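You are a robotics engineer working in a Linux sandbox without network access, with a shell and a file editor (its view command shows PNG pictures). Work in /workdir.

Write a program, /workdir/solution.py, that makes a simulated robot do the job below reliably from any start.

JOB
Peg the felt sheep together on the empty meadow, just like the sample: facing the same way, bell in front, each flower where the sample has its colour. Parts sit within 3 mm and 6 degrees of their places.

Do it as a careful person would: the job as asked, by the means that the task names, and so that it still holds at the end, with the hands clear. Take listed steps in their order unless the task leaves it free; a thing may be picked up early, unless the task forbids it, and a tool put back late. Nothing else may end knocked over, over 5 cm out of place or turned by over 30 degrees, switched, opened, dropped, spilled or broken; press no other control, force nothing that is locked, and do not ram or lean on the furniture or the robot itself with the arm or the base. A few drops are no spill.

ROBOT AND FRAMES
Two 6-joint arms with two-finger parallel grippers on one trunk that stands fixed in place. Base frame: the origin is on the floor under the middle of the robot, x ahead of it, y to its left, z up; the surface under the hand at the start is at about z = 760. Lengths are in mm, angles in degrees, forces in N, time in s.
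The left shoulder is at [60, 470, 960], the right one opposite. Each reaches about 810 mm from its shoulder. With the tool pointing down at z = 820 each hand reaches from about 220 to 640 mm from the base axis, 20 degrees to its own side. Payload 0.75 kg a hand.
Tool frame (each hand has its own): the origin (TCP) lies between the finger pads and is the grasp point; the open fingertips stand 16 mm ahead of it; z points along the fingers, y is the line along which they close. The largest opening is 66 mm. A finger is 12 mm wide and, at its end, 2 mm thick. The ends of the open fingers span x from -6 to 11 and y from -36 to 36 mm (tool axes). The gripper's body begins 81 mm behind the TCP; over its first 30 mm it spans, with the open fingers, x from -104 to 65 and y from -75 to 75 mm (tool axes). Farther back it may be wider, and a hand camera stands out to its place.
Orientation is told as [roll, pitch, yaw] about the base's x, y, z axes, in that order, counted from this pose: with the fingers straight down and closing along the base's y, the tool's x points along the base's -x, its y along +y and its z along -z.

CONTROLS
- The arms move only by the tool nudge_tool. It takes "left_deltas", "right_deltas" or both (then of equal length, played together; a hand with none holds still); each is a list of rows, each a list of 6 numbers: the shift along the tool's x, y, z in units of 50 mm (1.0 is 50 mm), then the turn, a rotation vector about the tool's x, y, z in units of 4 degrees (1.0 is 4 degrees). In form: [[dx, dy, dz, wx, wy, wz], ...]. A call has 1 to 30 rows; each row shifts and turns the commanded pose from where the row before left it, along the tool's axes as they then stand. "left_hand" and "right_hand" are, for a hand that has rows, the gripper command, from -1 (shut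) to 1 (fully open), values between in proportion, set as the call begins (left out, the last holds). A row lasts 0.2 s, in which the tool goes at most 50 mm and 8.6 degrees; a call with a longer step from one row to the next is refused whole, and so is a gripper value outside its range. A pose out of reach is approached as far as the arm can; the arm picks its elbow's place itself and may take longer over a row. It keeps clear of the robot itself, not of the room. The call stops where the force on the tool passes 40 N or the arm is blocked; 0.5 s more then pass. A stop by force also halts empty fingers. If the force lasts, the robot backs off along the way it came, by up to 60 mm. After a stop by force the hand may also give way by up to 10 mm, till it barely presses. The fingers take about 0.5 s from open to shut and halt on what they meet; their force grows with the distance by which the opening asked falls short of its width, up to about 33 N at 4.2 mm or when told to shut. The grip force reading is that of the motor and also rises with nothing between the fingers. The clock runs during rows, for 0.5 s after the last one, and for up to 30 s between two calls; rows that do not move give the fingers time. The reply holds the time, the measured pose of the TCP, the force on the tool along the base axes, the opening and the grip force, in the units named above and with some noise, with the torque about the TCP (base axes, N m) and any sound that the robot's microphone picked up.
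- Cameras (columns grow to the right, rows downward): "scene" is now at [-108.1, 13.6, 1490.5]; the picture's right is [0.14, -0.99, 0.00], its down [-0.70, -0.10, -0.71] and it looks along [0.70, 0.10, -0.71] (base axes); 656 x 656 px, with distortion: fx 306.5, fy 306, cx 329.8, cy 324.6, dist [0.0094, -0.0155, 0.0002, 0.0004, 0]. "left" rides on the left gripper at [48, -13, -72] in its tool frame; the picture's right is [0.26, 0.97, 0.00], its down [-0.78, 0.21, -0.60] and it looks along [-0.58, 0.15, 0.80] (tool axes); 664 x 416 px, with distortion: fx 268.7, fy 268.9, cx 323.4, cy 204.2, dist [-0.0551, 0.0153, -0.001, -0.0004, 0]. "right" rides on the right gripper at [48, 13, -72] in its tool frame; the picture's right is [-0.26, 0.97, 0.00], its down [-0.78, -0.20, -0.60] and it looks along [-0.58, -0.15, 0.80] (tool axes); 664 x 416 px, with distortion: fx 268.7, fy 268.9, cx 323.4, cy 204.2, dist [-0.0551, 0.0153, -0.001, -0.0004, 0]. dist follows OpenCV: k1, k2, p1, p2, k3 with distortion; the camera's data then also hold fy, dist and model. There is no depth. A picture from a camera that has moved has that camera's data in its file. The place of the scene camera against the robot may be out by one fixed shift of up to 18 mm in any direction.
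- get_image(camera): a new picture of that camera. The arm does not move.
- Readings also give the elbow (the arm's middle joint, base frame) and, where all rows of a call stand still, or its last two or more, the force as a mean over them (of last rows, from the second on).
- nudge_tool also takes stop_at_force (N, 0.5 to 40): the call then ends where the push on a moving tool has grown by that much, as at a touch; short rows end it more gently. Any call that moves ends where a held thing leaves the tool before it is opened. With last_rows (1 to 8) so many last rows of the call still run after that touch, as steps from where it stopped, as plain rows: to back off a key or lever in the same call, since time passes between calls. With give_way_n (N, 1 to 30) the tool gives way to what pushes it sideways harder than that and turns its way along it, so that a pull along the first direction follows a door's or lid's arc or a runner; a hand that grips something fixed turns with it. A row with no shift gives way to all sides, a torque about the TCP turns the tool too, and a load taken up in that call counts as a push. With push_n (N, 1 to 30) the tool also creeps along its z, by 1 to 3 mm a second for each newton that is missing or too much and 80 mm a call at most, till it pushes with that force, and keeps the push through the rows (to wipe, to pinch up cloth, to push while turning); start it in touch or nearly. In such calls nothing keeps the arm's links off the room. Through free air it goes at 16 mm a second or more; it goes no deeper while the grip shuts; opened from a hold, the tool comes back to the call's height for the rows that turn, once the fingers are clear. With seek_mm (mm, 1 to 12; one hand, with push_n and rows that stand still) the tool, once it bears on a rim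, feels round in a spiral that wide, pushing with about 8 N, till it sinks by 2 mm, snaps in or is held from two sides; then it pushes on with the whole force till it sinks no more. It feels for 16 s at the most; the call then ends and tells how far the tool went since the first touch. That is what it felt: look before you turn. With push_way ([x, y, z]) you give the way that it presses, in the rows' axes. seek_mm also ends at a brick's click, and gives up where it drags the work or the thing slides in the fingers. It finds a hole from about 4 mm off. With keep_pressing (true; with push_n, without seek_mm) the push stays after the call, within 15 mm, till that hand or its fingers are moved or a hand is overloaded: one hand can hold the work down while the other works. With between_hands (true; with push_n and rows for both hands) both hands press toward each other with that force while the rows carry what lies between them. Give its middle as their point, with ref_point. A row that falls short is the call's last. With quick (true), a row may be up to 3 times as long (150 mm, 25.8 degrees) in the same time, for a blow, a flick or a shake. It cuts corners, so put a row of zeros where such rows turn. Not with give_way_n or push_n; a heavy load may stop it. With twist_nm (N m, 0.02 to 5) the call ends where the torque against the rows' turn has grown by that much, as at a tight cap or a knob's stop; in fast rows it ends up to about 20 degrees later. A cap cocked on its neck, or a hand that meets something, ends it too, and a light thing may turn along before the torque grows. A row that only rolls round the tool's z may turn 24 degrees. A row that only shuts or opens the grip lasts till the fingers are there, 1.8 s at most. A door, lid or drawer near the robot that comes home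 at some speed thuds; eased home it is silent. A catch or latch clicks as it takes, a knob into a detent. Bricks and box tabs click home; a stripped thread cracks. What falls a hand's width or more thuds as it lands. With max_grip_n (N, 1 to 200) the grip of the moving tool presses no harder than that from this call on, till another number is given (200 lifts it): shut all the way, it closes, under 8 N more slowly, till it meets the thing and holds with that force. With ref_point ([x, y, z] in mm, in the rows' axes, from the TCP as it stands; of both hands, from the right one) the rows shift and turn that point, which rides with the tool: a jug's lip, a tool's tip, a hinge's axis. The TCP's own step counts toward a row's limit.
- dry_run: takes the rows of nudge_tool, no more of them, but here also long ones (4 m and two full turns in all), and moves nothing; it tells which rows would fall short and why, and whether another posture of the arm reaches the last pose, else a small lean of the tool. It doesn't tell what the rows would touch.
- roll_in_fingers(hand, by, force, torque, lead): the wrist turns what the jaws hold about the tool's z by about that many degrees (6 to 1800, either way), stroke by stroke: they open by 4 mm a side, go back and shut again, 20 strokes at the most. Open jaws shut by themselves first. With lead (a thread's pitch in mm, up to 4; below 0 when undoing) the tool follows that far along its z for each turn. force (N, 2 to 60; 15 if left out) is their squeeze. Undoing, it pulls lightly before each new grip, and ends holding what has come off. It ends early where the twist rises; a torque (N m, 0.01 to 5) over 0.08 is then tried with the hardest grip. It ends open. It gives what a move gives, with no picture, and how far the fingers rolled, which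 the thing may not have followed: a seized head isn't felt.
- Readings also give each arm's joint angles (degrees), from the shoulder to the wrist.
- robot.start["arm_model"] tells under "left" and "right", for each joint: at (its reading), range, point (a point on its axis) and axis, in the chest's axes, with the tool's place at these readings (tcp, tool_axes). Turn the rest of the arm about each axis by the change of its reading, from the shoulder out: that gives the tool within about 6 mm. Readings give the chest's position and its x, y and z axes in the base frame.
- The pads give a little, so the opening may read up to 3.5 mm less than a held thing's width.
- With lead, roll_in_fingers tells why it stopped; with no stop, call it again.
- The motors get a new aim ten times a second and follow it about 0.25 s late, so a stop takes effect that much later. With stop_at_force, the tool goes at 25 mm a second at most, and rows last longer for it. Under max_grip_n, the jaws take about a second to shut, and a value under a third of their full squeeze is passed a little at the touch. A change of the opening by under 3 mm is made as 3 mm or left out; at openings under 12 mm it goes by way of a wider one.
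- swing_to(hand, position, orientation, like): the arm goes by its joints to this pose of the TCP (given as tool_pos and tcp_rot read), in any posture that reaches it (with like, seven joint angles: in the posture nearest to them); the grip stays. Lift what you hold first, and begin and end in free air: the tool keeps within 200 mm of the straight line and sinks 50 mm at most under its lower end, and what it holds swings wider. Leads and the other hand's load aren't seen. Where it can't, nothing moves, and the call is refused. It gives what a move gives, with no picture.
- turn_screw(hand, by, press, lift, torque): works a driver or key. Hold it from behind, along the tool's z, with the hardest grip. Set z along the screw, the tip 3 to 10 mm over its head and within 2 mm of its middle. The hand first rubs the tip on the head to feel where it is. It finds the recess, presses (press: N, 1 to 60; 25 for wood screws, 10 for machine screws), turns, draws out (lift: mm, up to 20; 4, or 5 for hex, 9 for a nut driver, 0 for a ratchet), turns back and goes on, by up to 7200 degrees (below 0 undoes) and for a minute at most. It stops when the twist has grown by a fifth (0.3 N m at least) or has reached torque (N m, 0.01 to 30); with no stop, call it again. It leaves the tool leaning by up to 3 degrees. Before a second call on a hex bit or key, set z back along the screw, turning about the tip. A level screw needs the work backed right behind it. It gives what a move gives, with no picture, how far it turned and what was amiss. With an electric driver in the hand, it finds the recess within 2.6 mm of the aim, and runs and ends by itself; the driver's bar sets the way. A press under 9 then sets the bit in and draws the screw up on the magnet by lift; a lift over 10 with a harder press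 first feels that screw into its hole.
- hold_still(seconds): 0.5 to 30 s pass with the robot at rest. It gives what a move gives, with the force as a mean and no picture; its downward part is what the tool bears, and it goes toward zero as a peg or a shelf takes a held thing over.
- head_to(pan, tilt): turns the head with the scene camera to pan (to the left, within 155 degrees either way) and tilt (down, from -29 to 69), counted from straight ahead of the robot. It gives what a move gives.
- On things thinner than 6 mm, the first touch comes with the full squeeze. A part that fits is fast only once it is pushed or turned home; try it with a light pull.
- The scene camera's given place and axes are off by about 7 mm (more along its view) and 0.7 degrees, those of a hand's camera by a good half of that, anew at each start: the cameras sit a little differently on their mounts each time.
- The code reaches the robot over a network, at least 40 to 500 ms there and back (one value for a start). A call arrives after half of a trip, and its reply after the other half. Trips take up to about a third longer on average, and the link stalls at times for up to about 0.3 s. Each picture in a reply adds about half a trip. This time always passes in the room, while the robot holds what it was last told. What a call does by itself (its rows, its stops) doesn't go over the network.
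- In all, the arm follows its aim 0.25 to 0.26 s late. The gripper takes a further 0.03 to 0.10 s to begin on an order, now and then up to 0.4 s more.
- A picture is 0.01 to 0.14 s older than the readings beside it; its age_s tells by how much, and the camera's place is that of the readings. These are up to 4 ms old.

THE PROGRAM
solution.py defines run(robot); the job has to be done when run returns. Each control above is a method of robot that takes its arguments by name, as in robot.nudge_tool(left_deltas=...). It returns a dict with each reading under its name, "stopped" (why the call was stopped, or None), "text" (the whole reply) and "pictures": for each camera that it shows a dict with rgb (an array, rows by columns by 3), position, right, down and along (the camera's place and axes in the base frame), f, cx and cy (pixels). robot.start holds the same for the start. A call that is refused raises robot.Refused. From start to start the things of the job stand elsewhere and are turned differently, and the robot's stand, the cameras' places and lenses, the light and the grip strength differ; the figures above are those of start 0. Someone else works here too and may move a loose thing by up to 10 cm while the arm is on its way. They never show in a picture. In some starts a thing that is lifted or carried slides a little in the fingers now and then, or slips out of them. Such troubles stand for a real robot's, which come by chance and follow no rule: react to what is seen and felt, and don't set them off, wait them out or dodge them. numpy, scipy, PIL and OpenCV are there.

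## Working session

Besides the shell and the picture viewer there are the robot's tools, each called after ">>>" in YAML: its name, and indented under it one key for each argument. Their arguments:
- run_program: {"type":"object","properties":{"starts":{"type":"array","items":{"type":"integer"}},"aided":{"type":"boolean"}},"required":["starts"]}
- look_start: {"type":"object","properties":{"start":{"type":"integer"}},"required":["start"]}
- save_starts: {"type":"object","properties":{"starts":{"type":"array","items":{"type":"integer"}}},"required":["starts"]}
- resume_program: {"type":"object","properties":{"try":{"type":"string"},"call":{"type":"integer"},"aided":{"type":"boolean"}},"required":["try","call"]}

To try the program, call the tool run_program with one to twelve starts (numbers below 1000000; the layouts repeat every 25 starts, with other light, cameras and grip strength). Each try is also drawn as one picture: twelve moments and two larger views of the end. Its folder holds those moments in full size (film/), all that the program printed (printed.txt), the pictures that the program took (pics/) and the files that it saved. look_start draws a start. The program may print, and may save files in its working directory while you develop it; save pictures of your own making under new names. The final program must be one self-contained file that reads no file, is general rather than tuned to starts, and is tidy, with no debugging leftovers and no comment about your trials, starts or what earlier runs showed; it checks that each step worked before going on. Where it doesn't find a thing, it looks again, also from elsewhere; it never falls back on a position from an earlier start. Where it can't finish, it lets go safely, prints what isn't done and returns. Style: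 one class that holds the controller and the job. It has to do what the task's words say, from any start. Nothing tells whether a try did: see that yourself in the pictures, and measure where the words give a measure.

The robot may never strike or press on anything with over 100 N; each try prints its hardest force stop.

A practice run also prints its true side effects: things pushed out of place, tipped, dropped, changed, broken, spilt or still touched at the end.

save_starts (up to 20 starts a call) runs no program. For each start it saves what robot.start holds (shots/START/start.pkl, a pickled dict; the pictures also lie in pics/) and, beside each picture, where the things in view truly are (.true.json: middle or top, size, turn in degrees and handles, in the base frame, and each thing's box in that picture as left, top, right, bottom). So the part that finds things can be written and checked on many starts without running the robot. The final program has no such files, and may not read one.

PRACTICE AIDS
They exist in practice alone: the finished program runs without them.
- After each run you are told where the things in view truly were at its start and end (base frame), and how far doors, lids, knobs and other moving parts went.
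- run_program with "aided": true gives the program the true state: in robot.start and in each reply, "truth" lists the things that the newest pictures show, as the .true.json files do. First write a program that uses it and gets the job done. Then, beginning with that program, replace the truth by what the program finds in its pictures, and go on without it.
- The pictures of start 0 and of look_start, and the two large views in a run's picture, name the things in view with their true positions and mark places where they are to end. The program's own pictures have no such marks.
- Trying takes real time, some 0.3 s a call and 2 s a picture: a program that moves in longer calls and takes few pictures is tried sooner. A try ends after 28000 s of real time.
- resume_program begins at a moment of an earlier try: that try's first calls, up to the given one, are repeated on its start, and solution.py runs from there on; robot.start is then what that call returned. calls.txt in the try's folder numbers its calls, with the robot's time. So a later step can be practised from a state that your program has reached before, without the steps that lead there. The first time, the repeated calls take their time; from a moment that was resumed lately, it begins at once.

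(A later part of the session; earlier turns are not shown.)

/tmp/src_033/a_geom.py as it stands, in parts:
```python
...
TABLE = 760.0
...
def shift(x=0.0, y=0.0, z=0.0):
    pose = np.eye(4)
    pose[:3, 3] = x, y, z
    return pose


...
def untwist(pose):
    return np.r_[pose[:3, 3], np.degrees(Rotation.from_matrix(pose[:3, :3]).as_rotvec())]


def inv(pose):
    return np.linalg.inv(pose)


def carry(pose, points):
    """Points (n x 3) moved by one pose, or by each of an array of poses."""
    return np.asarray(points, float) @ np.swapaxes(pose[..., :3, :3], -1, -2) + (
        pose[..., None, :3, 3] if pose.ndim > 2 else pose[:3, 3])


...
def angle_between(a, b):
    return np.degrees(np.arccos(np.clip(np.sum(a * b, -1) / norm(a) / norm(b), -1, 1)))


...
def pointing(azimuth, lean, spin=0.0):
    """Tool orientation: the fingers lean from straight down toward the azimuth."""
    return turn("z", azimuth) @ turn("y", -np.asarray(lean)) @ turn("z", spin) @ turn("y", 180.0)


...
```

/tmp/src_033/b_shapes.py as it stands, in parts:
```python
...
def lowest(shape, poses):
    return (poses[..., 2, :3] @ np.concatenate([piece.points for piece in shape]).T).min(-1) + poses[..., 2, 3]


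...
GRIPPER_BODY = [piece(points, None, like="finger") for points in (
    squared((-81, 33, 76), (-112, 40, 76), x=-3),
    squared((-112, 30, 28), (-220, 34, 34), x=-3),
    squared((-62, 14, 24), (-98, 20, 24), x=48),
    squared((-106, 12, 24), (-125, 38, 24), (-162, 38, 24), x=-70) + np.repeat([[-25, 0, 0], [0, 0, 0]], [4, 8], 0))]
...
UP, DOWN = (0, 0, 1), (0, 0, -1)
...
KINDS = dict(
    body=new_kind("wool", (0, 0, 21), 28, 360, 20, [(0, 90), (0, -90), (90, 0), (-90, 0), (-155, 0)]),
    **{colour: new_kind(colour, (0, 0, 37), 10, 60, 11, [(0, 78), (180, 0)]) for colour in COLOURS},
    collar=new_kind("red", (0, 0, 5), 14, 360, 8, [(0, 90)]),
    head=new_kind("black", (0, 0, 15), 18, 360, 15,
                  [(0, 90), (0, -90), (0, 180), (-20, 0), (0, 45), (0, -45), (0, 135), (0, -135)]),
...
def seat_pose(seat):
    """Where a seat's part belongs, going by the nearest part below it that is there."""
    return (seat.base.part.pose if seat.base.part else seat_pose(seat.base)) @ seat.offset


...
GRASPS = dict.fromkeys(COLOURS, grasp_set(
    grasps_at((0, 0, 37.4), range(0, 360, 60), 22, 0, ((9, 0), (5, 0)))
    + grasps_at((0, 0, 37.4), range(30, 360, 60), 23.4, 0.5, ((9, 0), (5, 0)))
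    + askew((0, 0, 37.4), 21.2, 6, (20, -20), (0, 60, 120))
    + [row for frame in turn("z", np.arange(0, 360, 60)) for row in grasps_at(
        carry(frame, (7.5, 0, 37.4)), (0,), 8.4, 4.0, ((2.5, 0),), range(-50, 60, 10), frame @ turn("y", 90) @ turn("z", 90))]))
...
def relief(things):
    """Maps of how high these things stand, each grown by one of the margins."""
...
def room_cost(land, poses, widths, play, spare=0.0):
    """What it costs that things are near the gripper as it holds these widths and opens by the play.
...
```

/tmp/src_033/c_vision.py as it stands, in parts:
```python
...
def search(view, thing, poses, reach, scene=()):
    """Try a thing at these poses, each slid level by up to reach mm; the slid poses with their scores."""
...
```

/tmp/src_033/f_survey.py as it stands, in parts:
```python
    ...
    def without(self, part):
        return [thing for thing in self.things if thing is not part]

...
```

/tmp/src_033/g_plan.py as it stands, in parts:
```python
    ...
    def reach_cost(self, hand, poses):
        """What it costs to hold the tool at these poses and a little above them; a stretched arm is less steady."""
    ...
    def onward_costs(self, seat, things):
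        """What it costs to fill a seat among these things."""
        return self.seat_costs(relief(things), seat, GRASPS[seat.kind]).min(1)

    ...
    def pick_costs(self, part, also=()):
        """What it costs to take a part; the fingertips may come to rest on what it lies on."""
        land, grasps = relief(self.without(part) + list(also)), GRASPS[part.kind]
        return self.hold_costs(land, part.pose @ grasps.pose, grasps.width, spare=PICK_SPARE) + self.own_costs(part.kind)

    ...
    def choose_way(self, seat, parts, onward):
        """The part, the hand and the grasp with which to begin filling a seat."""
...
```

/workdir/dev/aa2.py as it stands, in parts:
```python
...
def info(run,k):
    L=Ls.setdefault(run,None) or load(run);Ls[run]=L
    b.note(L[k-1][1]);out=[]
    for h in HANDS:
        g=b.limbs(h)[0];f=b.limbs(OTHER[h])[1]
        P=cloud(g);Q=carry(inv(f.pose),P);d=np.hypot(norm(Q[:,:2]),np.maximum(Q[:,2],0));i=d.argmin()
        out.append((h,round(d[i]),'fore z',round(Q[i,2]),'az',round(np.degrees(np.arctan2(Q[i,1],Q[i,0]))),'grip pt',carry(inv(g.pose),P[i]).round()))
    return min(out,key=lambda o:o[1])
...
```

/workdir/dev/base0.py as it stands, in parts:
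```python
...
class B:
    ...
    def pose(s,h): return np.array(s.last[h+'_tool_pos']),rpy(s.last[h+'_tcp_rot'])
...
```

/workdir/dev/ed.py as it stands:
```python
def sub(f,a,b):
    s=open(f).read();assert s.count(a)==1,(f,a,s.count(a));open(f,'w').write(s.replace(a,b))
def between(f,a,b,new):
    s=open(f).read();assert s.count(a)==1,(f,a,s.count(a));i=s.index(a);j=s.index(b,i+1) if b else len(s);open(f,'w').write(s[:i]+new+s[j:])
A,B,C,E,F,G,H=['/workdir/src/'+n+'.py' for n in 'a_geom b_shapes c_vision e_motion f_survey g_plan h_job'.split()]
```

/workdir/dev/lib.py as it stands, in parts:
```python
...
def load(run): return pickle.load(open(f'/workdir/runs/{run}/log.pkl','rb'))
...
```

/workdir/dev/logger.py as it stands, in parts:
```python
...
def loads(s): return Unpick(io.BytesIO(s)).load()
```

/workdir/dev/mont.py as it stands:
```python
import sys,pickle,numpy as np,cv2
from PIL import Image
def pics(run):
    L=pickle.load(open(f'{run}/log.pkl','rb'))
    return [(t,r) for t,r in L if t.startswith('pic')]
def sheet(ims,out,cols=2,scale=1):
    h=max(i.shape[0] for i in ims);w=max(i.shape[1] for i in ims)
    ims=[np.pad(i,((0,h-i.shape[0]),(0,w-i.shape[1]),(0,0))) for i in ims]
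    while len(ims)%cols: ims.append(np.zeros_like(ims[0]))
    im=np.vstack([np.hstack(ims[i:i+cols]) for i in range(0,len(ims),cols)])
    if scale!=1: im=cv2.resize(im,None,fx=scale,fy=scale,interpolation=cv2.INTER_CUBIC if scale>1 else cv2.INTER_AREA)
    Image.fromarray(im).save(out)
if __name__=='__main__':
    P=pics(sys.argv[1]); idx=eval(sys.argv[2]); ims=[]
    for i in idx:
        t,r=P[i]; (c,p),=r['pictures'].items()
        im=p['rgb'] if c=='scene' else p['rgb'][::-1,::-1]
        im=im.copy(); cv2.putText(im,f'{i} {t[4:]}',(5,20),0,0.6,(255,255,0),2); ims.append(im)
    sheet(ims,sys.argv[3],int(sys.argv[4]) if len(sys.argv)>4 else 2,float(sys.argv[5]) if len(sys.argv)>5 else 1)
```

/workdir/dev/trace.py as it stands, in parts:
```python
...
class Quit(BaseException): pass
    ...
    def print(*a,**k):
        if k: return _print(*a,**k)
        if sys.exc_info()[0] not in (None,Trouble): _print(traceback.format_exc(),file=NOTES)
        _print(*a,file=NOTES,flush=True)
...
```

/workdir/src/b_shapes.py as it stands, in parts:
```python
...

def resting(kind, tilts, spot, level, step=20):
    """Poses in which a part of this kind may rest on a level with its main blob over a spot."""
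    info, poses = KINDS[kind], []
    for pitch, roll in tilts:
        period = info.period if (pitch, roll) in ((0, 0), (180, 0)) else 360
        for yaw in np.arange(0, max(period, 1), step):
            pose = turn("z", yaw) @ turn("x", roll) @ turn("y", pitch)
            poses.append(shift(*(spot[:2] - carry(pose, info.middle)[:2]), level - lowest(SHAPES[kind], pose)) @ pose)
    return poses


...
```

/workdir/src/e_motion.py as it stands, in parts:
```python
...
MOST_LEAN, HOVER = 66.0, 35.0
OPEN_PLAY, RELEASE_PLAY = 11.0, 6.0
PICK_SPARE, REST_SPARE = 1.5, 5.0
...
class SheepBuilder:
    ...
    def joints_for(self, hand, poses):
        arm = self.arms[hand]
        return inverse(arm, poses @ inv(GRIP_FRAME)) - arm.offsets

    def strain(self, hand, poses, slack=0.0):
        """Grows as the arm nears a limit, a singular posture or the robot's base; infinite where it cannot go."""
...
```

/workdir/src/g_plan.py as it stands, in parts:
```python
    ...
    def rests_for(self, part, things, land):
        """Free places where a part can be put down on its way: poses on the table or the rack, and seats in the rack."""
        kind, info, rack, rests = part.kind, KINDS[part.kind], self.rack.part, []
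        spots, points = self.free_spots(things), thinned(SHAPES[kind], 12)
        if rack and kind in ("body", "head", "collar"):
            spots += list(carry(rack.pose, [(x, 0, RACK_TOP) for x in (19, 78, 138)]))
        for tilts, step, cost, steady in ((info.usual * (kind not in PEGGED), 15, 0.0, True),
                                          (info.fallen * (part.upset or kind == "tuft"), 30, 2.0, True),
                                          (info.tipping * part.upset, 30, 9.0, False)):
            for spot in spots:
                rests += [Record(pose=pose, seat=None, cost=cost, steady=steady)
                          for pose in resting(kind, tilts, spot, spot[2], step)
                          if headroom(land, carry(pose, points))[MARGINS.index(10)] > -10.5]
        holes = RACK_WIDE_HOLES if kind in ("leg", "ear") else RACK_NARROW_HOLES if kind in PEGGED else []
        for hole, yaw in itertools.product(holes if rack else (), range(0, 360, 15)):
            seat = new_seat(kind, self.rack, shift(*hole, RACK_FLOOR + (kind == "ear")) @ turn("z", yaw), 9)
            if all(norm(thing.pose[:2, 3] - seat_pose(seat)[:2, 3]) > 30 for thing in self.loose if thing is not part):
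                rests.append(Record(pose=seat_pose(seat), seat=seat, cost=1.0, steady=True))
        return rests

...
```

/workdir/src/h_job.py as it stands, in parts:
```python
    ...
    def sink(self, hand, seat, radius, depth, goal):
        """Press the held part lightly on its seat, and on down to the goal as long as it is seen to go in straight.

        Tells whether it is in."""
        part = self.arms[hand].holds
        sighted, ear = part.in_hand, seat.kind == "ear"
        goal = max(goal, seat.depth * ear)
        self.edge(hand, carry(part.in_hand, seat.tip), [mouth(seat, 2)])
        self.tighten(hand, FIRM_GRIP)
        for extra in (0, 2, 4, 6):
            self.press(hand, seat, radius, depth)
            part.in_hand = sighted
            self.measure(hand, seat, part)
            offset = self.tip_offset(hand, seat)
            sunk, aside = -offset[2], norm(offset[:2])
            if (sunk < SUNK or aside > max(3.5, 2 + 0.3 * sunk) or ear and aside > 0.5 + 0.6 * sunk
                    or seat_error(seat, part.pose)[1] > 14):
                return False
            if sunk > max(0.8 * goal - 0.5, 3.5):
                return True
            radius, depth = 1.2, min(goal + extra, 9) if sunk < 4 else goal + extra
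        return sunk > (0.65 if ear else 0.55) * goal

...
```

```bash
cd /workdir; cat src/a_geom.py
```

```text
"""Peg the felt sheep together on the empty meadow, like the sample.

Lengths are in mm, angles in degrees, poses are 4 x 4 matrices in the base frame.
"""
import contextlib
import functools
import itertools
from types import SimpleNamespace as Record

import cv2
import numpy as np
from scipy import ndimage
from scipy.optimize import least_squares
from scipy.spatial import ConvexHull, KDTree
from scipy.spatial.transform import Rotation

TABLE = 760.0
HANDS = ("left", "right")
OTHER = {"left": "right", "right": "left"}
FULL_OPEN = 66.0


# ---------------------------------------------------------------- geometry

def shift(x=0.0, y=0.0, z=0.0):
    pose = np.eye(4)
    pose[:3, 3] = x, y, z
    return pose


def turn(axis, angle):
    """Rotation about one axis; an array of angles gives an array of poses."""
    angle = np.radians(angle)
    i, j = {"x": (1, 2), "y": (2, 0), "z": (0, 1)}[axis]
    pose = np.zeros(np.shape(angle) + (4, 4)) + np.eye(4)
    pose[..., i, i] = pose[..., j, j] = np.cos(angle)
    pose[..., j, i] = np.sin(angle)
    pose[..., i, j] = -np.sin(angle)
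    return pose


def twist(six):
    """Pose from a shift and a rotation vector."""
    pose = shift(*six[:3])
    pose[:3, :3] = Rotation.from_rotvec(np.radians(six[3:])).as_matrix()
    return pose


def untwist(pose):
    return np.r_[pose[:3, 3], np.degrees(Rotation.from_matrix(pose[:3, :3]).as_rotvec())]


def inv(pose):
    return np.linalg.inv(pose)


def carry(pose, points):
    """Points (n x 3) moved by one pose, or by each of an array of poses."""
    return np.asarray(points, float) @ np.swapaxes(pose[..., :3, :3], -1, -2) + (
        pose[..., None, :3, 3] if pose.ndim > 2 else pose[:3, 3])


def norm(vectors):
    return np.linalg.norm(vectors, axis=-1)


def ramp(value, zero, one):
    return np.clip((value - zero) / (one - zero), 0, 1)


def heading(vector):
    return np.degrees(np.arctan2(vector[1], vector[0]))


def angle_between(a, b):
    return np.degrees(np.arccos(np.clip(np.sum(a * b, -1) / norm(a) / norm(b), -1, 1)))


def difference(pose, reference):
    """Shift and rotation, in base axes, that lead from the reference to the pose."""
    return np.r_[pose[:3, 3] - reference[:3, 3], untwist(pose @ inv(reference))[3:]]


def blend(a, b, share):
    step = difference(b, a) * share
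    return shift(*(a[:3, 3] + step[:3])) @ twist(np.r_[0, 0, 0, step[3:]]) @ shift(*-a[:3, 3]) @ a


def align(model, seen):
    """The level pose that lays the model's points best on those seen, and how far each is then off."""
    model, seen = (np.asarray(points, float)[:, :2] @ [1, 1j] for points in (model, seen))
    spin = np.exp(1j * np.angle(np.vdot(model - model.mean(), seen - seen.mean())))
    origin = seen.mean() - spin * model.mean()
    return shift(origin.real, origin.imag, TABLE) @ turn("z", np.angle(spin, True)), np.abs(origin + spin * model - seen)


def pointing(azimuth, lean, spin=0.0):
    """Tool orientation: the fingers lean from straight down toward the azimuth."""
    return turn("z", azimuth) @ turn("y", -np.asarray(lean)) @ turn("z", spin) @ turn("y", 180.0)


# ---------------------------------------------------------------- arm kinematics

def arm_geometry(start, hand):
    """Link lengths and joint ranges of a six-joint arm with a spherical wrist."""
    model = start["arm_model"][hand]
    points = np.array(model["point"]) + start["chest position"]
    shoulder, elbow, wrist = points[1], points[3], points[5]
    bend = angle_between(elbow - shoulder, wrist - elbow) - model["at"][3]
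    return Record(
        shoulder=shoulder, upper=norm(elbow - shoulder), fore=norm(wrist - elbow), crank=-bend,
        tool=norm(np.array(model["tcp"]) + start["chest position"] - wrist),
        sense=np.sign(model["axis"][0][2]), range=np.array(model["range"])[[0, 1, 3, 4, 5, 6]])


def forward(arm, joints):
    """Frames of the elbow, the wrist and the tool."""
    q = np.moveaxis(np.asarray(joints, float), -1, 0)
    elbow = (shift(*arm.shoulder) @ turn("z", arm.sense * q[0]) @ turn("y", q[1] + arm.crank)
             @ shift(z=arm.upper))
    wrist = elbow @ turn("y", q[2] - arm.crank) @ shift(z=arm.fore)
    tool = (wrist @ turn("z", arm.sense * q[3]) @ turn("y", q[4]) @ turn("z", arm.sense * q[5])
            @ shift(z=arm.tool))
    return elbow, wrist, tool


def inverse(arm, tool):
    """Joint angles with the elbow up and the wrist bent down; NaN where out of reach."""
    reach = tool[..., :3, 3] - arm.tool * tool[..., :3, 2] - arm.shoulder
    azimuth = np.degrees(np.arctan2(reach[..., 1], reach[..., 0]))
    with np.errstate(invalid="ignore"):
        bend = np.arccos((norm(reach) ** 2 - arm.upper ** 2 - arm.fore ** 2) / (2 * arm.upper * arm.fore))
    upper = np.degrees(np.arctan2(norm(reach[..., :2]), reach[..., 2])
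                       - np.arctan2(arm.fore * np.sin(bend), arm.upper + arm.fore * np.cos(bend)))
    bend = np.degrees(bend)
    rest = turn("y", -upper - bend) @ turn("z", -azimuth) @ tool
    return np.stack([
        arm.sense * azimuth, upper - arm.crank, bend + arm.crank,
        arm.sense * np.degrees(np.arctan2(rest[..., 1, 2], rest[..., 0, 2])),
        np.degrees(np.arccos(np.clip(rest[..., 2, 2], -1, 1))),
        arm.sense * np.degrees(np.arctan2(rest[..., 2, 1], -rest[..., 2, 0]))], -1)


def senses(path):
    """For each step of a path, the way in which each joint turns or has last turned."""
    ways = [np.zeros(6)]
    for step in np.diff(path, axis=0):
        ways.append(np.where(np.abs(step) > 0.004, np.sign(step), ways[-1]))
    return np.array(ways[1:])


def read_pose(reply, hand):
    roll, pitch, yaw = reply[hand + "_tcp_rot"]
    return (shift(*reply[hand + "_tool_pos"]) @ turn("z", yaw) @ turn("y", pitch) @ turn("x", roll)
            @ turn("y", 180.0))


def read_joints(arm, reply, hand):
    """The joint angles that agree best with the rounded readings of both the joints and the tool."""
    joints = np.delete(reply[hand + "_joint angles"], 2)
    here, *moved = forward(arm, joints + np.r_[np.zeros((1, 6)), 0.01 * np.eye(6)])[2]
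    weights = np.array([1, 1, 1, 0.7, 0.7, 0.7])
    rows = np.array([difference(pose, here) * weights / 0.01 for pose in moved]).T
    return joints + np.linalg.solve(rows.T @ rows + 2 * np.eye(6),
                                    rows.T @ (difference(read_pose(reply, hand), here) * weights))
```

```bash
cd /workdir; cat > dev/far.py <<'E'
exec(open('/workdir/dev/lib.py').read())
exec(open('/workdir/dev/logger.py').read())
S=dict(pickle.load(open('/workdir/runs/033_start112/states.pkl','rb')))
b=loads(S[649])
ear=[p for p in b.loose if p.kind=='ear'][0]
print(untwist(ear.pose), carry(ear.pose,KINDS['ear'].middle), b.arms['left'].shoulder, b.arms['left'].range, b.arms['left'].upper,b.arms['left'].fore,b.arms['left'].tool)
G=GRASPS['ear'];P=ear.pose@G.pose
lean=angle_between(P[:,:3,2],np.array(DOWN))
J=b.joints_for('left',P)
ok=np.isfinite(J).all(1)
rc=b.reach_cost('left',P)
land=relief(b.without(ear));rm=room_cost(land,P,G.width,OPEN_PLAY,PICK_SPARE)
print(ok.sum(),np.isfinite(rc).sum(),np.isfinite(rm[0]).sum())
for k in np.flatnonzero(ok&(lean<75)&(rm[1]<4)): print(k,G.width[k],round(lean[k]),J[k].round(),b.strain('left',P[k]),b.strain('left',shift(z=HOVER)@P[k]),round(lowest(GRIPPER_BODY,P[k])-TABLE),rc[k],rm[1][k].round(1))
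# reach limit by lean
for ln in (30,40,45,50,55,60,65):
  for sp in (0,180):
    best=0
    for d in range(600,800,2):
        T=shift(*(b.arms['left'].shoulder[:2]+d*np.array([np.cos(-.55),np.sin(-.55)])),772)@pointing(-31.5,ln,sp)
        if np.isfinite(b.reach_cost('left',T[None]))[0]: best=d
    print(ln,sp,best,round(lowest(GRIPPER_BODY,T)-TABLE))
E
python3 dev/far.py | head -80
```

```text
[678.6  108.79 763.06 -88.71 -16.47 153.91] [668.1   97.07 767.69] [ 60.1 470.2 960.1] [[-175.  175.]
 [-104.   70.]
 [   2.  178.]
 [-175.  175.]
 [-105.  126.]
 [-175.  175.]] 305.8669481980686 300.04001399813325 199.76461148061227
991 85 166
921 29.0 61 [ 42.  76.  32. -64.  51.  79.] inf inf -14 inf 3.5
925 29.0 61 [ 42.  76.  33. -64.  51.  79.] inf inf -13 inf 1.9
927 29.0 56 [ 41.  79.  24. -53.  54.  68.] inf inf -6 inf 3.5
931 29.0 56 [ 41.  79.  25. -54.  54.  68.] inf inf -4 inf 1.9
1058 29.0 61 [ 42.  77.  32. -63.  51.  78.] inf inf -12 inf 1.8
1060 29.0 61 [ 42.  76.  32. -63.  51.  78.] inf inf -11 inf -0.0
1062 29.0 61 [ 42.  76.  33. -64.  51.  79.] inf inf -13 inf 1.9
1064 29.0 66 [ 42.  76.  37. -74.  49.  88.] inf inf -20 inf 1.6
1066 29.0 66 [ 42.  76.  37. -74.  49.  88.] inf inf -19 inf -0.0
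1068 29.0 66 [ 42.  75.  38. -74.  49.  89.] inf inf -21 inf 1.9
1070 29.0 71 [ 43.  76.  40. -83.  50.  97.] inf inf -28 inf 1.7
1072 29.0 71 [ 43.  76.  40. -83.  50.  97.] inf inf -27 inf -0.0
1074 29.0 71 [ 43.  76.  41. -84.  50.  98.] inf inf -29 inf 2.1
2078 31.3 33 [  31.   71.   30.   -4.   47. -174.] inf inf 43 inf 3.9
2079 31.3 33 [31. 74. 23. -4. 51.  5.] inf inf 30 inf 3.9
2110 31.3 38 [  31.   66.   43.   -4.   34. -166.] 0.962627993398628 0.7845334267575788 29 2.852360188595461 3.6
2111 31.3 38 [31. 67. 40. -3. 37. 13.] 0.5301874251876737 0.04454176834379987 23 2.424460614771153 3.6
2112 31.3 33 [  31.   71.   31.   -1.   46. -169.] inf inf 43 inf 3.1
2113 31.3 33 [31. 74. 25. -1. 50. 11.] inf inf 31 inf 3.1
2242 31.3 48 [ 31.  63.  52. -16.  19.  18.] 0.44002866426776377 0.27049525182786166 10 1.8006732764939732 -0.0
2243 31.3 48 [  31.   63.   54.  -18.   17. -160.] 0.8385280366733474 0.8715434108092144 6 3.131769527655854 -0.0
2244 31.3 53 [ 31.  62.  58. -36.  10.  38.] inf 0.9125372048234018 2 inf -0.0
2245 31.3 53 [  31.   62.   59.  -42.   10. -136.] inf inf -8 inf -0.0
2246 31.3 58 [  31.   62.   62. -105.    7.  107.] inf inf -7 inf -0.0
2247 31.3 58 [  31.   62.   63. -115.    8.  -63.] inf inf -22 inf -0.0
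2248 31.3 63 [  31.   62.   65. -148.   13.  150.] inf inf -15 inf -0.0
2249 31.3 63 [  31.   62.   66. -151.   14.  -28.] inf inf -35 inf -0.0
2250 31.3 68 [  31.   63.   67. -160.   20.  162.] inf inf -23 inf -0.0
2251 31.3 68 [  31.   63.   68. -161.   21.  -17.] inf inf -48 inf 1.4
2252 31.3 73 [  31.   64.   68. -165.   28.  167.] inf inf -31 inf 0.4
2276 31.3 48 [ 31.  63.  53. -16.  19.  26.] 0.4437106183252288 0.27315657561968354 11 1.8029426250538296 -0.0
2277 31.3 48 [  31.   63.   54.  -18.   17. -152.] 0.5599281184354121 0.4550597392628554 6 2.290774877127028 -0.0
2278 31.3 53 [ 32.  62.  58. -40.  11.  50.] inf 0.8638222504175033 2 inf -0.0
2279 31.3 53 [  32.   62.   59.  -46.   10. -124.] inf 0.9616039155437066 -7 inf -0.0
2280 31.3 58 [ 32.  62.  62. -99.   9. 109.] inf inf -6 inf -0.0
2281 31.3 58 [  32.   62.   63. -107.   10.  -63.] inf inf -21 inf -0.0
2282 31.3 63 [  32.   62.   65. -137.   14.  147.] inf inf -14 inf -0.0
2283 31.3 63 [  32.   62.   65. -139.   15.  -31.] inf inf -35 inf -0.0
2284 31.3 68 [  32.   63.   67. -149.   21.  160.] inf inf -22 inf -0.0
2285 31.3 68 [  32.   63.   67. -150.   22.  -20.] inf inf -48 inf -0.0
2286 31.3 73 [  32.   64.   68. -155.   29.  165.] inf inf -30 inf -0.0
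2310 31.3 48 [ 31.  63.  53. -16.  19.  34.] 0.4492706742110454 0.2773585362788977 9 1.8060427485949733 1.5
2311 31.3 48 [  31.   63.   54.  -18.   17. -144.] 0.5379230234570859 0.35161068782758875 5 2.957666273961283 1.5
2312 31.3 53 [ 32.  62.  58. -42.  12.  60.] inf 0.8030730629647066 1 inf 1.4
2313 31.3 53 [  32.   62.   59.  -48.   11. -114.] inf 0.8856453016372944 -8 inf 1.4
2314 31.3 58 [ 32.  62.  61. -94.  11. 112.] inf inf -8 inf 1.3
2315 31.3 58 [  32.   62.   62. -100.   11.  -62.] inf inf -22 inf 1.3
2316 31.3 63 [  33.   62.   64. -126.   16.  145.] inf 1.1632929296867753 -16 inf 1.2
2317 31.3 63 [  33.   63.   65. -129.   16.  -33.] inf 1.3311890875202064 -35 inf 1.2
2318 31.3 68 [  33.   63.   66. -139.   22.  157.] inf inf -24 inf 1.1
2319 31.3 68 [  33.   64.   66. -140.   23.  -21.] inf inf -49 inf 3.9
2320 31.3 73 [  34.   65.   67. -145.   29.  164.] inf inf -32 inf 3.0
2344 31.3 48 [ 31.  63.  53. -16.  18.  42.] 0.45663491749484586 0.28305268992187954 8 1.8100165423671553 3.8
2345 31.3 48 [  31.   63.   54.  -18.   17. -136.] 0.5384081120591264 0.35199539750493053 5 2.7739270945697667 3.8
2346 31.3 53 [ 32.  62.  57. -44.  13.  69.] 0.9309343434752908 0.7343766812416725 0 inf 3.7
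2347 31.3 53 [  32.   62.   59.  -49.   12. -105.] 0.9872042073159256 0.8014605988136485 -8 inf 3.7
2348 31.3 58 [ 33.  62.  61. -88.  12. 114.] 0.9681958217379463 0.9405341509271168 -8 inf 3.6
2349 31.3 58 [ 33.  62.  62. -93.  13. -61.] 0.9407934332626052 0.9379843230933284 -21 inf 3.6
2350 31.3 63 [  33.   62.   63. -116.   17.  143.] 0.876221182486908 0.66227749121553 -16 inf 3.5
2351 31.3 63 [  34.   63.   64. -118.   18.  -35.] 0.9610691184263433 0.6712888669720467 -34 inf 3.5
2352 31.3 67 [  34.   64.   65. -129.   23.  156.] inf 1.1456418026784956 -24 inf 3.3
2626 31.3 45 [  32.   63.   53.  -18.   22. -152.] 0.2769673117809669 0.21457992403278284 10 1.485056825971191 3.8
2627 31.3 45 [ 32.  64.  51. -16.  23.  26.] 0.1958602434154535 0.08397476751847903 11 1.4441939668948778 3.8
2628 31.3 40 [  32.   65.   46.   -9.   31. -160.] 0.43602724561778106 0.4016666458929221 24 1.9714566254011787 3.4
2629 31.3 40 [32. 66. 43. -8. 33. 19.] 0.2501979228385554 0.0003325879981718556 20 1.8082089926104756 3.4
2630 31.3 35 [  31.   69.   36.   -5.   42. -165.] 1.676248261528512 0.9517278051123024 38 5.012518816569466 3.0
2631 31.3 35 [31. 71. 31. -4. 45. 14.] inf 0.8360940952159426 28 inf 3.0
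2752 31.3 70 [  33.   64.   67. -147.   25.  166.] inf inf -28 inf 1.3
2786 31.3 70 [  33.   64.   67. -147.   25.  157.] inf inf -25 inf -0.0
2787 31.3 70 [  33.   64.   67. -148.   26.  -22.] inf inf -53 inf 1.7
2820 31.3 70 [  33.   64.   67. -147.   25.  149.] inf inf -27 inf 0.4
2854 31.3 70 [  33.   64.   67. -147.   25.  143.] inf inf -28 inf 3.3
30 0 690 35
```

```bash
cd /workdir; python3 - <<'E'
import glob,re
for f in sorted(glob.glob('runs/03[13]_*/notes.txt')):
    L=open(f).read().split('\n');out=[]
    for i,l in enumerate(L):
        if l.startswith('  DONE ear'):
            ms=[re.search(r'rel \[([^\]]*)\]',x).group(1).split() for x in L[max(0,i-14):i] if ' rel ' in x]
            if float(ms[-1][3])<-2 or 1: out.append('|'.join(f'{float(m[4]):.0f},{float(m[5]):.0f}' for m in ms[-3:]))
    print(f[5:17],'   '.join(out))
E
grep -l "in reach" runs/0[23]*/notes.txt | xargs grep -h -m1 "TROUBLE no" ; grep -l "in reach" runs/0[23]*/notes.txt
```

```text
031_start50/ -0,-1|2,0|-0,2   -0,-0|0,-1|-0,-0
031_start51/ 2,-1|3,-1|-0,-1   2,-1|2,-0|2,-1   -2,-4|-2,-1|-0,-2
031_start53/ 
031_start54/ -1,4|-2,4|-1,1   1,1|2,1|0,1   -0,0|-0,1|-3,-0
031_start57/ 0,0|-1,-0|0,-1   -0,1|1,0|-2,-2
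031_start58/ 0,-0|-0,-1|0,2   1,1|1,1|0,2   -0,0|10,-4|-2,-10   3,-0|4,-1|-3,-2
031_start59/ 0,5|2,4|1,-0   -1,-0|-0,1|-2,0   2,2|3,1|-1,-1
031_start61/ 
031_start62/ -1,-1|-1,-1|-2,-1   1,0|-1,-0|-1,-0   -0,-0|0,-0|-0,2   2,-1|2,-0|-0,-1
031_start68/ 
031_start70/ -4,1|-1,5|-2,2   1,-2|-0,-2|-0,-2
031_start71/ -0,-0|2,-0|-2,1   -1,-1|0,-2|-0,-2   -0,-0|2,3|-1,-1   -1,-0|0,-0|-0,-0   -0,-2|3,-1|0,1
033_start110 -0,-0|1,2|-0,-0   -2,1|-2,1|-0,-0
033_start111 -2,0|-1,-0|-0,-1   -1,-1|-1,-0|-3,0   -0,-0|-1,-0|0,-1
033_start112 -1,1|-3,2|-2,1
033_start113 -0,1|-2,1|-1,-1   -8,1|-9,-1|-3,2
033_start114 0,-0|2,0|-1,-1   -2,1|-1,2|-0,2
033_start116 -5,-1|-2,5|-1,4   2,3|1,-3|0,3   -0,1|-2,1|1,-2
033_start117 0,0|0,-1|-1,1   3,2|2,2|2,-1
033_start118 -1,0|-1,0|-1,-1   0,-1|-0,-3|-1,-0
033_start120 6,-2|7,-1|7,-1   -2,-0|-2,-1|-2,-2
033_start122 -0,2|-0,1|-0,2   -0,0|1,0|-1,0   3,-1|2,1|1,-1
033_start123 2,2|1,2|1,1   2,0|4,1|-1,2
033_start124 -2,-1|2,-0|0,-2   -0,-1|-2,-1|-2,-0
TROUBLE no ear part is in reach
TROUBLE no body part is in reach
TROUBLE no ear part is in reach
TROUBLE no yellow part is in reach
TROUBLE no ear part is in reach
TROUBLE no pink part is in reach
TROUBLE no ear part is in reach @ _run_module_as_main _run_code <module> advance
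TROUBLE no ear part is in reach @ _run_module_as_main _run_code <module> advance
TROUBLE no ear part is in reach @ _run_module_as_main _run_code <module> advance
TROUBLE no ear part is in reach @ _run_module_as_main _run_code <module> advance
TROUBLE no tuft part is in reach @ _run_module_as_main _run_code <module> advance
TROUBLE no collar part is in reach @ _run_module_as_main _run_code <module> advance
TROUBLE no body part is in reach @ _run_module_as_main _run_code <module> advance
TROUBLE no leg part is in reach @ _run_module_as_main _run_code <module> advance
TROUBLE no ear part is in reach @ _run_module_as_main _run_code <module> advance
runs/023_start12/notes.txt
runs/023_start14/notes.txt
runs/023_start18/notes.txt
runs/023_start2/notes.txt
runs/023_start20/notes.txt
runs/023_start9/notes.txt
runs/027_start34/notes.txt
runs/027_start43/notes.txt
runs/027_start45/notes.txt
runs/027_start46/notes.txt
runs/027_start48/notes.txt
runs/031_start53/notes.txt
runs/031_start57/notes.txt
runs/031_start68/notes.txt
runs/033_start112/notes.txt
```

```bash
cd /workdir; python3 - <<'E'
exec(open('dev/ed.py').read())
sub(B,'''def resting(kind, tilts''','''def tilt_of(pose):
    """The pitch and the roll of a pose."""
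    return np.degrees(np.arctan2(-pose[2, 0], pose[2, 2])), np.degrees(np.arcsin(np.clip(pose[2, 1], -1, 1)))


def resting(kind, tilts''')
sub(G,'''                                          (info.tipping * part.upset, 30, 9.0, False)):''','''                                          ([tilt_of(part.pose)] * (part.upset and part in self.loose), 30, 4.0, True),
                                          (info.tipping * part.upset, 30, 9.0, False)):''')
sub(H,'''            if sunk > max(0.8 * goal - 0.5, 3.5):
                return True
''','''            if sunk > max(0.8 * goal - 0.5, 3.5):
                return not ear or seat.base is self.rack or abs(tilt_of(part.pose @ inv(seat.offset) @ seat.offset)[0]) < 6.5
''')
sub(H,"abs(tilt_of(part.pose @ inv(seat.offset) @ seat.offset)[0]) < 6.5","abs(tilt_of(inv(seat_pose(seat)) @ part.pose)[0]) < 6")
E
cat > dev/far.py <<'E'
exec(open('/workdir/dev/lib.py').read())
exec(open('/workdir/dev/logger.py').read())
import time
run,call,idx=sys.argv[1],int(sys.argv[2]),int(sys.argv[3])
S=dict(pickle.load(open(f'/workdir/runs/{run}/states.pkl','rb')))
b=loads(S[call]);seat=b.seats[idx]
parts=[p for p in b.loose if p.kind==seat.kind]
for p in parts: print(untwist(p.pose).round(),np.round(tilt_of(p.pose)),p.upset,b.pick_costs(p).min())
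t=time.time()
on=b.onward_costs(seat,b.things);w=b.choose_way(seat,parts,on);print(w.cost,time.time()-t)
E
python3 dev/far.py 033_start112 649 13; grep -n -B3 "TROUBLE no" runs/027_start{34,43,45,46,48}/notes.txt runs/031_start{53,57,68}/notes.txt | grep SEAT | awk -F'notes.txt' '!s[$1]++'
```

```text
[679. 109. 763. -89. -16. 154.] [ 60. -10.] True 4.300673276493973
19.859202044880863 34.48688817024231
runs/027_start34/notes.txt-299-[t1598 c676] SEAT ear 13 try 1
runs/027_start43/notes.txt-304-[t1764 c684] SEAT ear 13 try 1
runs/027_start45/notes.txt-327-[t1582 c686] SEAT ear 13 try 1
runs/027_start46/notes.txt-311-[t1669 c678] SEAT ear 13 try 3
runs/027_start48/notes.txt-393-[t2726 c993] SEAT tuft 14 try 1
runs/031_start53/notes.txt-241-[t1466 c620] SEAT collar 10 try 2
runs/031_start57/notes.txt-162-[t1113 c402] SEAT body 8 try 1
runs/031_start68/notes.txt-172-[t998 c393] SEAT leg 7 try 2
```

```bash
cd /workdir; (for a in "027_start34 676 13" "027_start43 684 13" "027_start45 686 13" "027_start46 678 13"; do echo "$a: $(python3 dev/far.py $a 2>&1 | tail -3)"; done) > /tmp/o1 & (for a in "027_start48 993 14" "031_start53 620 10" "031_start57 402 8" "031_start68 393 7"; do echo "$a: $(python3 dev/far.py $a 2>&1 | tail -3)"; done) > /tmp/o2; wait; cat /tmp/o1 /tmp/o2
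```

```text
027_start34 676 13: [741. 177. 762. -29.  -5. -14.] [ -9. -28.] False 7.629983130296688
19.891078119440337 24.110389709472656
027_start43 684 13: [ 251.   88.  779.  -33. -176.   -1.] [-179.    1.] True 1.8133900108352956
22.923390010835295 47.572978019714355
027_start45 686 13: [ 344. -112.  779.  161.   74.   -4.] [176.   2.] True 0.6104357442784017
20.908532997000073 37.39850473403931
027_start46 678 13: [ 555.  118.  780. -152.   95.   -2.] [-179.   -1.] True 1.0470018877014295
26.143450276087332 40.54531788825989
027_start48 993 14: inf 0.5628442764282227
031_start53 620 10: inf 0.362689733505249
031_start57 402 8: inf 0.2521371841430664
031_start68 393 7: [ 532.   65.  789.  111.   33. -104.] [93.  1.] True inf
9.985568435291103 19.0335111618042
```

```bash
cd /workdir; grep -v "edge\|LETGO\|spot" runs/033_start114/notes.txt | awk '/SEAT ear 12 try 1/{f=1} f' | cut -c1-190 | grep -v "PRESS\|meas\|detours" | head -90; grep -A12 "SEAT body 8 try 1" runs/033_start111/notes.txt | cut -c1-200
```

```text
[t1406 c577] SEAT ear 12 try 1
[t1406 c577]  pick ear left lean 20/12 w 16.3 cost 1.8  [288. 151. 763.]
[t1437 c588]   grip 15.4 7.9 F [-0.2, 0.6, 0.1] q [51. 36. 94. 10. 63. -5.]
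  hold [ 0.5 -0.2 -0.6 -2.8 -0.4 -0. ] 15.4
  onward 0.8 False
[t1484 c606]   grip 14.8 18.0 F [0.3, -1.0, -0.2] q [  42.   45.   48.   18.  101. -126.]
   SINK [1. 5. 9.] [-0.  -0.9 -8.5] True
  DONE ear [1.8 7.5] m 0.95
[t1495 c615] SEAT ear 13 try 1
[t1495 c615]  pick ear left lean 55/33 w 15.6 cost 3.0  [416. -51. 762.]
[t1530 c626]   grip 14.6 7.4 F [0.0, 1.9, -0.5] q [ 60.  59.  52. -25.  57.  95.]
TROUBLE the ear part slipped out of the fingers @ advance pick take lift straight follow drive
the ear part slipped out of the fingers; looking again
[t1670 c670]  INSPECT ear 0.57 True [413. -44. 764.]
  again ear r 0.55 upset True tilt 74 [-0.3  1.5 -0.  -0.3  0.1  2.5] true [([396.0, 87.0, 895.0], 90.0, 8), ([423.0, -49.0, 766.0], -79.0, 71)]
[t1693 c672]  INSPECT tuft 0.38 False [ 217. -194.  760.]
  again tuft r 0.63 upset False tilt 2 [ 0.5  2.9  0.3  0.7 -0.9 -2.5] true [([213.0, -194.0, 774.0], -11.0, 0), ([421.0, 29.0, 856.0], 163.0, 0)]
[t1699 c674] STOCK #############.. [] missing []
  sway 1.8 [-0.7  0.8  0.2  1.8  0.4 -1.3] true [([420.0, 63.0, 846.0], -88.0, 0)] [([405.0, 70.0, 770.0], -88.0, 0)]
[t1699 c674] SEAT ear 13 try 2
[t1699 c674]  pick ear right lean 63/14 w 31.3 cost 6.9 rest [413. -42. 764.]
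[t1758 c686]   grip 0.3 1.6 F [-2.5, -2.4, 7.7] q [ 48.  45.  78.   7.  45. 137.]
TROUBLE the fingers missed the ear part @ _run_code <module> advance pick take
the fingers missed the ear part; looking again
[t1895 c729]  INSPECT ear 0.57 True [ 432. -151.  779.]
  again ear r 0.52 upset True tilt 171 [  3.2   1.8   0.4   2.4   1.9 -11.7] true [([396.0, 87.0, 895.0], 90.0, 8), ([428.0, -164.0, 770.0], -17.0, 180)]
[t1921 c731]  INSPECT tuft 0.34 False [ 216. -194.  760.]
  again tuft r 0.60 upset False tilt 2 [ 0.5  2.4  0.4 -0.1 -1.4 -3. ] true [([213.0, -194.0, 774.0], -11.0, 0), ([421.0, 29.0, 856.0], 163.0, 0)]
[t1926 c733] STOCK #############.. [] missing []
  sway 1.8 [-0.8  0.7  0.2  1.9  0.3 -1.4] true [([420.0, 63.0, 846.0], -88.0, 0)] [([405.0, 70.0, 770.0], -88.0, 0)]
[t1926 c733] SEAT ear 13 try 3
[t1926 c733]  pick ear right lean 120/51 w 29.0 cost 18.8 rest [ 435. -149.  780.]
TROUBLE the right arm cannot reach @ <module> advance pick close_in straight
the right arm cannot reach; looking again
[t2288 c830]  INSPECT ear 0.51 True [ 435. -152.  780.]
  again ear r 0.68 upset True tilt 177 [0.8 0.3 0.1 1.4 2.2 0.3] true [([396.0, 87.0, 895.0], 90.0, 8), ([428.0, -164.0, 770.0], -17.0, 180)]
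[t2302 c832] STOCK #############.. [('tuft', np.float64(0.48))] missing []
  sway 1.7 [-0.8  0.7  0.2  1.8  0.4 -1.3] true [([420.0, 63.0, 846.0], -88.0, 0)] [([405.0, 70.0, 770.0], -88.0, 0)]
[t2302 c832] SEAT ear 13 try 4
[t2302 c832]  pick ear right lean 175/4 w 15.6 cost 27.7 rest [ 436. -151.  780.]
[t2348 c840]   grip 14.8 7.2 F [-1.2, -1.1, -0.2] q [ 42.  43.  81.  -7.  61. -31.]
  hold [ 0.1  0.2  0.8 -1.2  0.9 -0.7] 14.8
  onward 27.6 (array([375., -70., 779.,   0., 180.,   0.]), False)
  again ear r 0.64 upset True tilt 179 [-0.   0.9 -0.1  0.7 -0.4 -0.5] true [([396.0, 87.0, 895.0], 90.0, 8), ([370.0, -59.0, 770.0], 180.0, 180)]
[t2374 c852]  INSPECT ear 0.64 True [375. -69. 779.]
  again ear r 0.58 upset True tilt 179 [ 0.2 -0.6  0.  -0.3  0.  -2.3] true [([396.0, 87.0, 895.0], 90.0, 8), ([370.0, -59.0, 770.0], 180.0, 180)]
[t2378 c854] SEAT ear 13 try 5
[t2378 c854]  pick ear right lean 130/50 w 15.6 cost 22.9 rest [375. -70. 779.]
[t2435 c866]   grip 15.1 5.6 F [-0.9, -0.8, 1.9] q [  40.   39.  105.   82.   36. -126.]
  hold [-1.2  0.2 -0.3  4.2  0.2 -0.1] 14.8
  onward 21.0 (array([375., -75., 784., -80.,   0.,   0.]), False)
  again ear r 0.63 upset False tilt 29 [  3.9 -13.8 -22.2  53.8  -6.1  12.6] true [([396.0, 87.0, 895.0], 90.0, 8), ([370.0, -76.0, 764.0], 8.0, 31)]
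[t2464 c878] SEAT ear 13 try 6
[t2464 c878]  pick ear left lean 5/24 w 15.6 cost 1.0  [379. -88. 761.]
[t2497 c890]   grip 14.8 8.0 F [0.6, 0.2, 0.1] q [ 59.  50.  70.   2.  35. -25.]
  hold [-0.8 -0.1  1.1 -0.3 -2.   1.1] 14.8
  onward 0.0 False
[t2538 c908]   grip 14.3 17.4 F [-1.9, 2.2, -1.1] q [  47.   33.   67.   -6.   74. -128.]
   SINK [1. 5. 9.] [-0.1 -1.7 -1.4] False
[t2545 c913]   grip 14.6 10.0 F [0.7, -0.9, -0.9] q [  47.   33.   67.   -5.   74. -128.]
[t2568 c922]   grip 14.3 18.6 F [-0.3, 0.5, 0.2] q [  49.   31.   71.  -11.   70. -123.]
   SINK [2.2 5.  9. ] [ 6.5 -1.5 -6.9] False
[t2575 c927]   grip 14.0 11.0 F [-2.2, 2.0, -1.2] q [  49.   32.   69.  -11.   72. -124.]
[t2599 c937]   grip 14.0 18.7 F [1.9, -3.8, -0.1] q [  49.   46.   45.  -10.   97. -126.]
   SINK [2.2 7.  9. ] [ 1.2 -1.  -1.7] False
[t2606 c942]   grip 14.0 10.5 F [-0.7, -0.3, 0.0] q [  49.   47.   43.  -11.   98. -127.]
[t2630 c950]   grip 13.7 18.3 F [-1.2, 2.1, 0.2] q [  55.   40.   59.  -26.   86. -118.]
   SINK [1. 6. 9.] [ 0.1  0.5 -6.4] False
[t2644 c961]   grip 13.2 10.2 F [0.6, 0.6, 0.6] q [  55.   42.   57.  -27.   87. -119.]
[t2666 c970]   grip 12.9 18.8 F [0.7, -1.3, -1.2] q [  61.   43.   64.  -45.   86. -112.]
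   SINK [3. 6. 9.] [ 0.6  2.6 -7.5] False
[t2680 c981]   grip 12.3 11.1 F [0.7, -0.6, -0.5] q [  61.   43.   63.  -45.   87. -114.]
[t2705 c990]   grip 12.0 18.1 F [-0.4, 2.8, -0.2] q [  64.   45.   70.  -60.   87. -108.]
   SINK [1.5 8.  9. ] [ 1.3  0.6 -8.3] True
  DONE ear [0.9 5.3] m 0.81
[t2716 c999] SEAT tuft 14 try 1
[t2716 c999]  pick tuft right lean 40/41 w 19.4 cost 3.7  [ 217. -193.  760.]
  again tuft r 0.54 upset False tilt 1 [-0.   0.1 -0.1  0.6  0.5 -5.3] true [([213.0, -194.0, 774.0], -11.0, 0), ([421.0, 29.0, 856.0], 162.0, 0)]
[t2740 c1008]   grip 19.0 4.7 F [-0.5, -0.1, 0.2] q [  43.   32.  111.   28.   71. -152.]
  hold [ 0.5 -0.1 -0.1  0.2  2.  -0.6] 19.0
  onward 2.5 False
[t2793 c1027]   grip 18.2 16.9 F [0.9, 1.2, -0.1] q [ 65.  55.  33. -25.  64.  35.]
   SINK [1.  5.  8.7] [  1.3   0.5 -11.6] True
  DONE tuft [0.6 0.4] m 0.72
[t2869 c1058] STOCK ############### [] missing []
  sway 1.5 [-0.4  0.3 -0.1  1.2  0.5 -1.7] true [([420.0, 62.0, 846.0], -88.0, 0)] [([405.0, 70.0, 770.0], -88.0, 0)]
the sheep is finished
END 2889.1 3723.927532196045
[t942 c386] SEAT body 8 try 1
  detours 189 best 4.7 in 1s
[t942 c386]  pick body right lean 5/4 w 55.0 cost 4.7 rest [ 521. -209.  761.]
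  spot r 0.76 m 0.98 n 172 [-2.  -2.6  1.6 -0.2 -0.  -1. ]
  spot r 0.62 m 0.89 n 225 [-0.2  0.2  0.1  0.1  0.1 -0.3]
   edge [ 0.6  0.1 -0.7] dz -3.0 F [0.4, 0.3, 0.5]
[t967 c395]   grip 54.7 18.0 F [-0.6, -0.2, -0.1] q [ 29.  46.  72.   1.  59. -52.]
  hold [ 0.4  0.1  0.1  0.2 -0.2  0.3] 54.7
  onward 4.7 (array([ 344.,   -1.,  775.,   -0.,   -0., -135.]), False)
   edge [0.2 0.4 1.6] dz -4.0 F [0.9, 1.4, -0.8]
  again body r 0.76 upset False tilt 1 [-0.1  1.   0.2 -0.7  0.9 -0.2] true [([348.0, -1.0, 810.0], -136.0, 0)]
[t1001 c408] SEAT body 8 try 2
[t1001 c408]  pick body left lean 45/46 w 55.0 cost 2.2  [343.  -0. 775.]
```

```bash
cd /workdir; python3 - <<'E'
import pickle,glob,numpy as np
for f in sorted(glob.glob('runs/033_*/log.pkl')):
    L=pickle.load(open(f,'rb'));prev=None;out=[]
    for i,(t,r) in enumerate(L):
        if not t.startswith('pic') or not r.get('truth'): continue
        m=[x for x in r['truth'] if 'meadow' in x['name']][0];p=np.array(m['centre'][:2]+[m['yaw']])
        if prev is not None and np.abs(p-prev).max()>=3: out.append(f"c{i}:{(p-prev).astype(int).tolist()}")
        prev=p
    print(f[5:17],*out)
E
for d in runs/033_*; do echo $d $(grep -c STRAIGHTENED $d/notes.txt) $(grep "  sway" $d/notes.txt | awk '{print $2}'); done
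```

```text
033_start110
033_start111 c291:[3, -2, 0]
033_start112
033_start113
033_start114 c136:[-1, -3, 1]
033_start116
033_start117 c68:[-1, 3, 0] c281:[3, 1, -1]
033_start118
033_start120
033_start122
033_start123
033_start124
runs/033_start110 0 1.7
runs/033_start111 0 1.7
runs/033_start112 0 1.5 1.6 1.8 1.8 1.8 1.2
runs/033_start113 0 1.8 2.2
runs/033_start114 0 1.8 1.8 1.7 1.5
runs/033_start116 0 1.1
runs/033_start117 0 1.7
runs/033_start118 0 1.0 2.9
runs/033_start120 0 3.5 0.8
runs/033_start122 0 2.1 1.0
runs/033_start123 0 2.3
runs/033_start124 0 0.7 1.2
```

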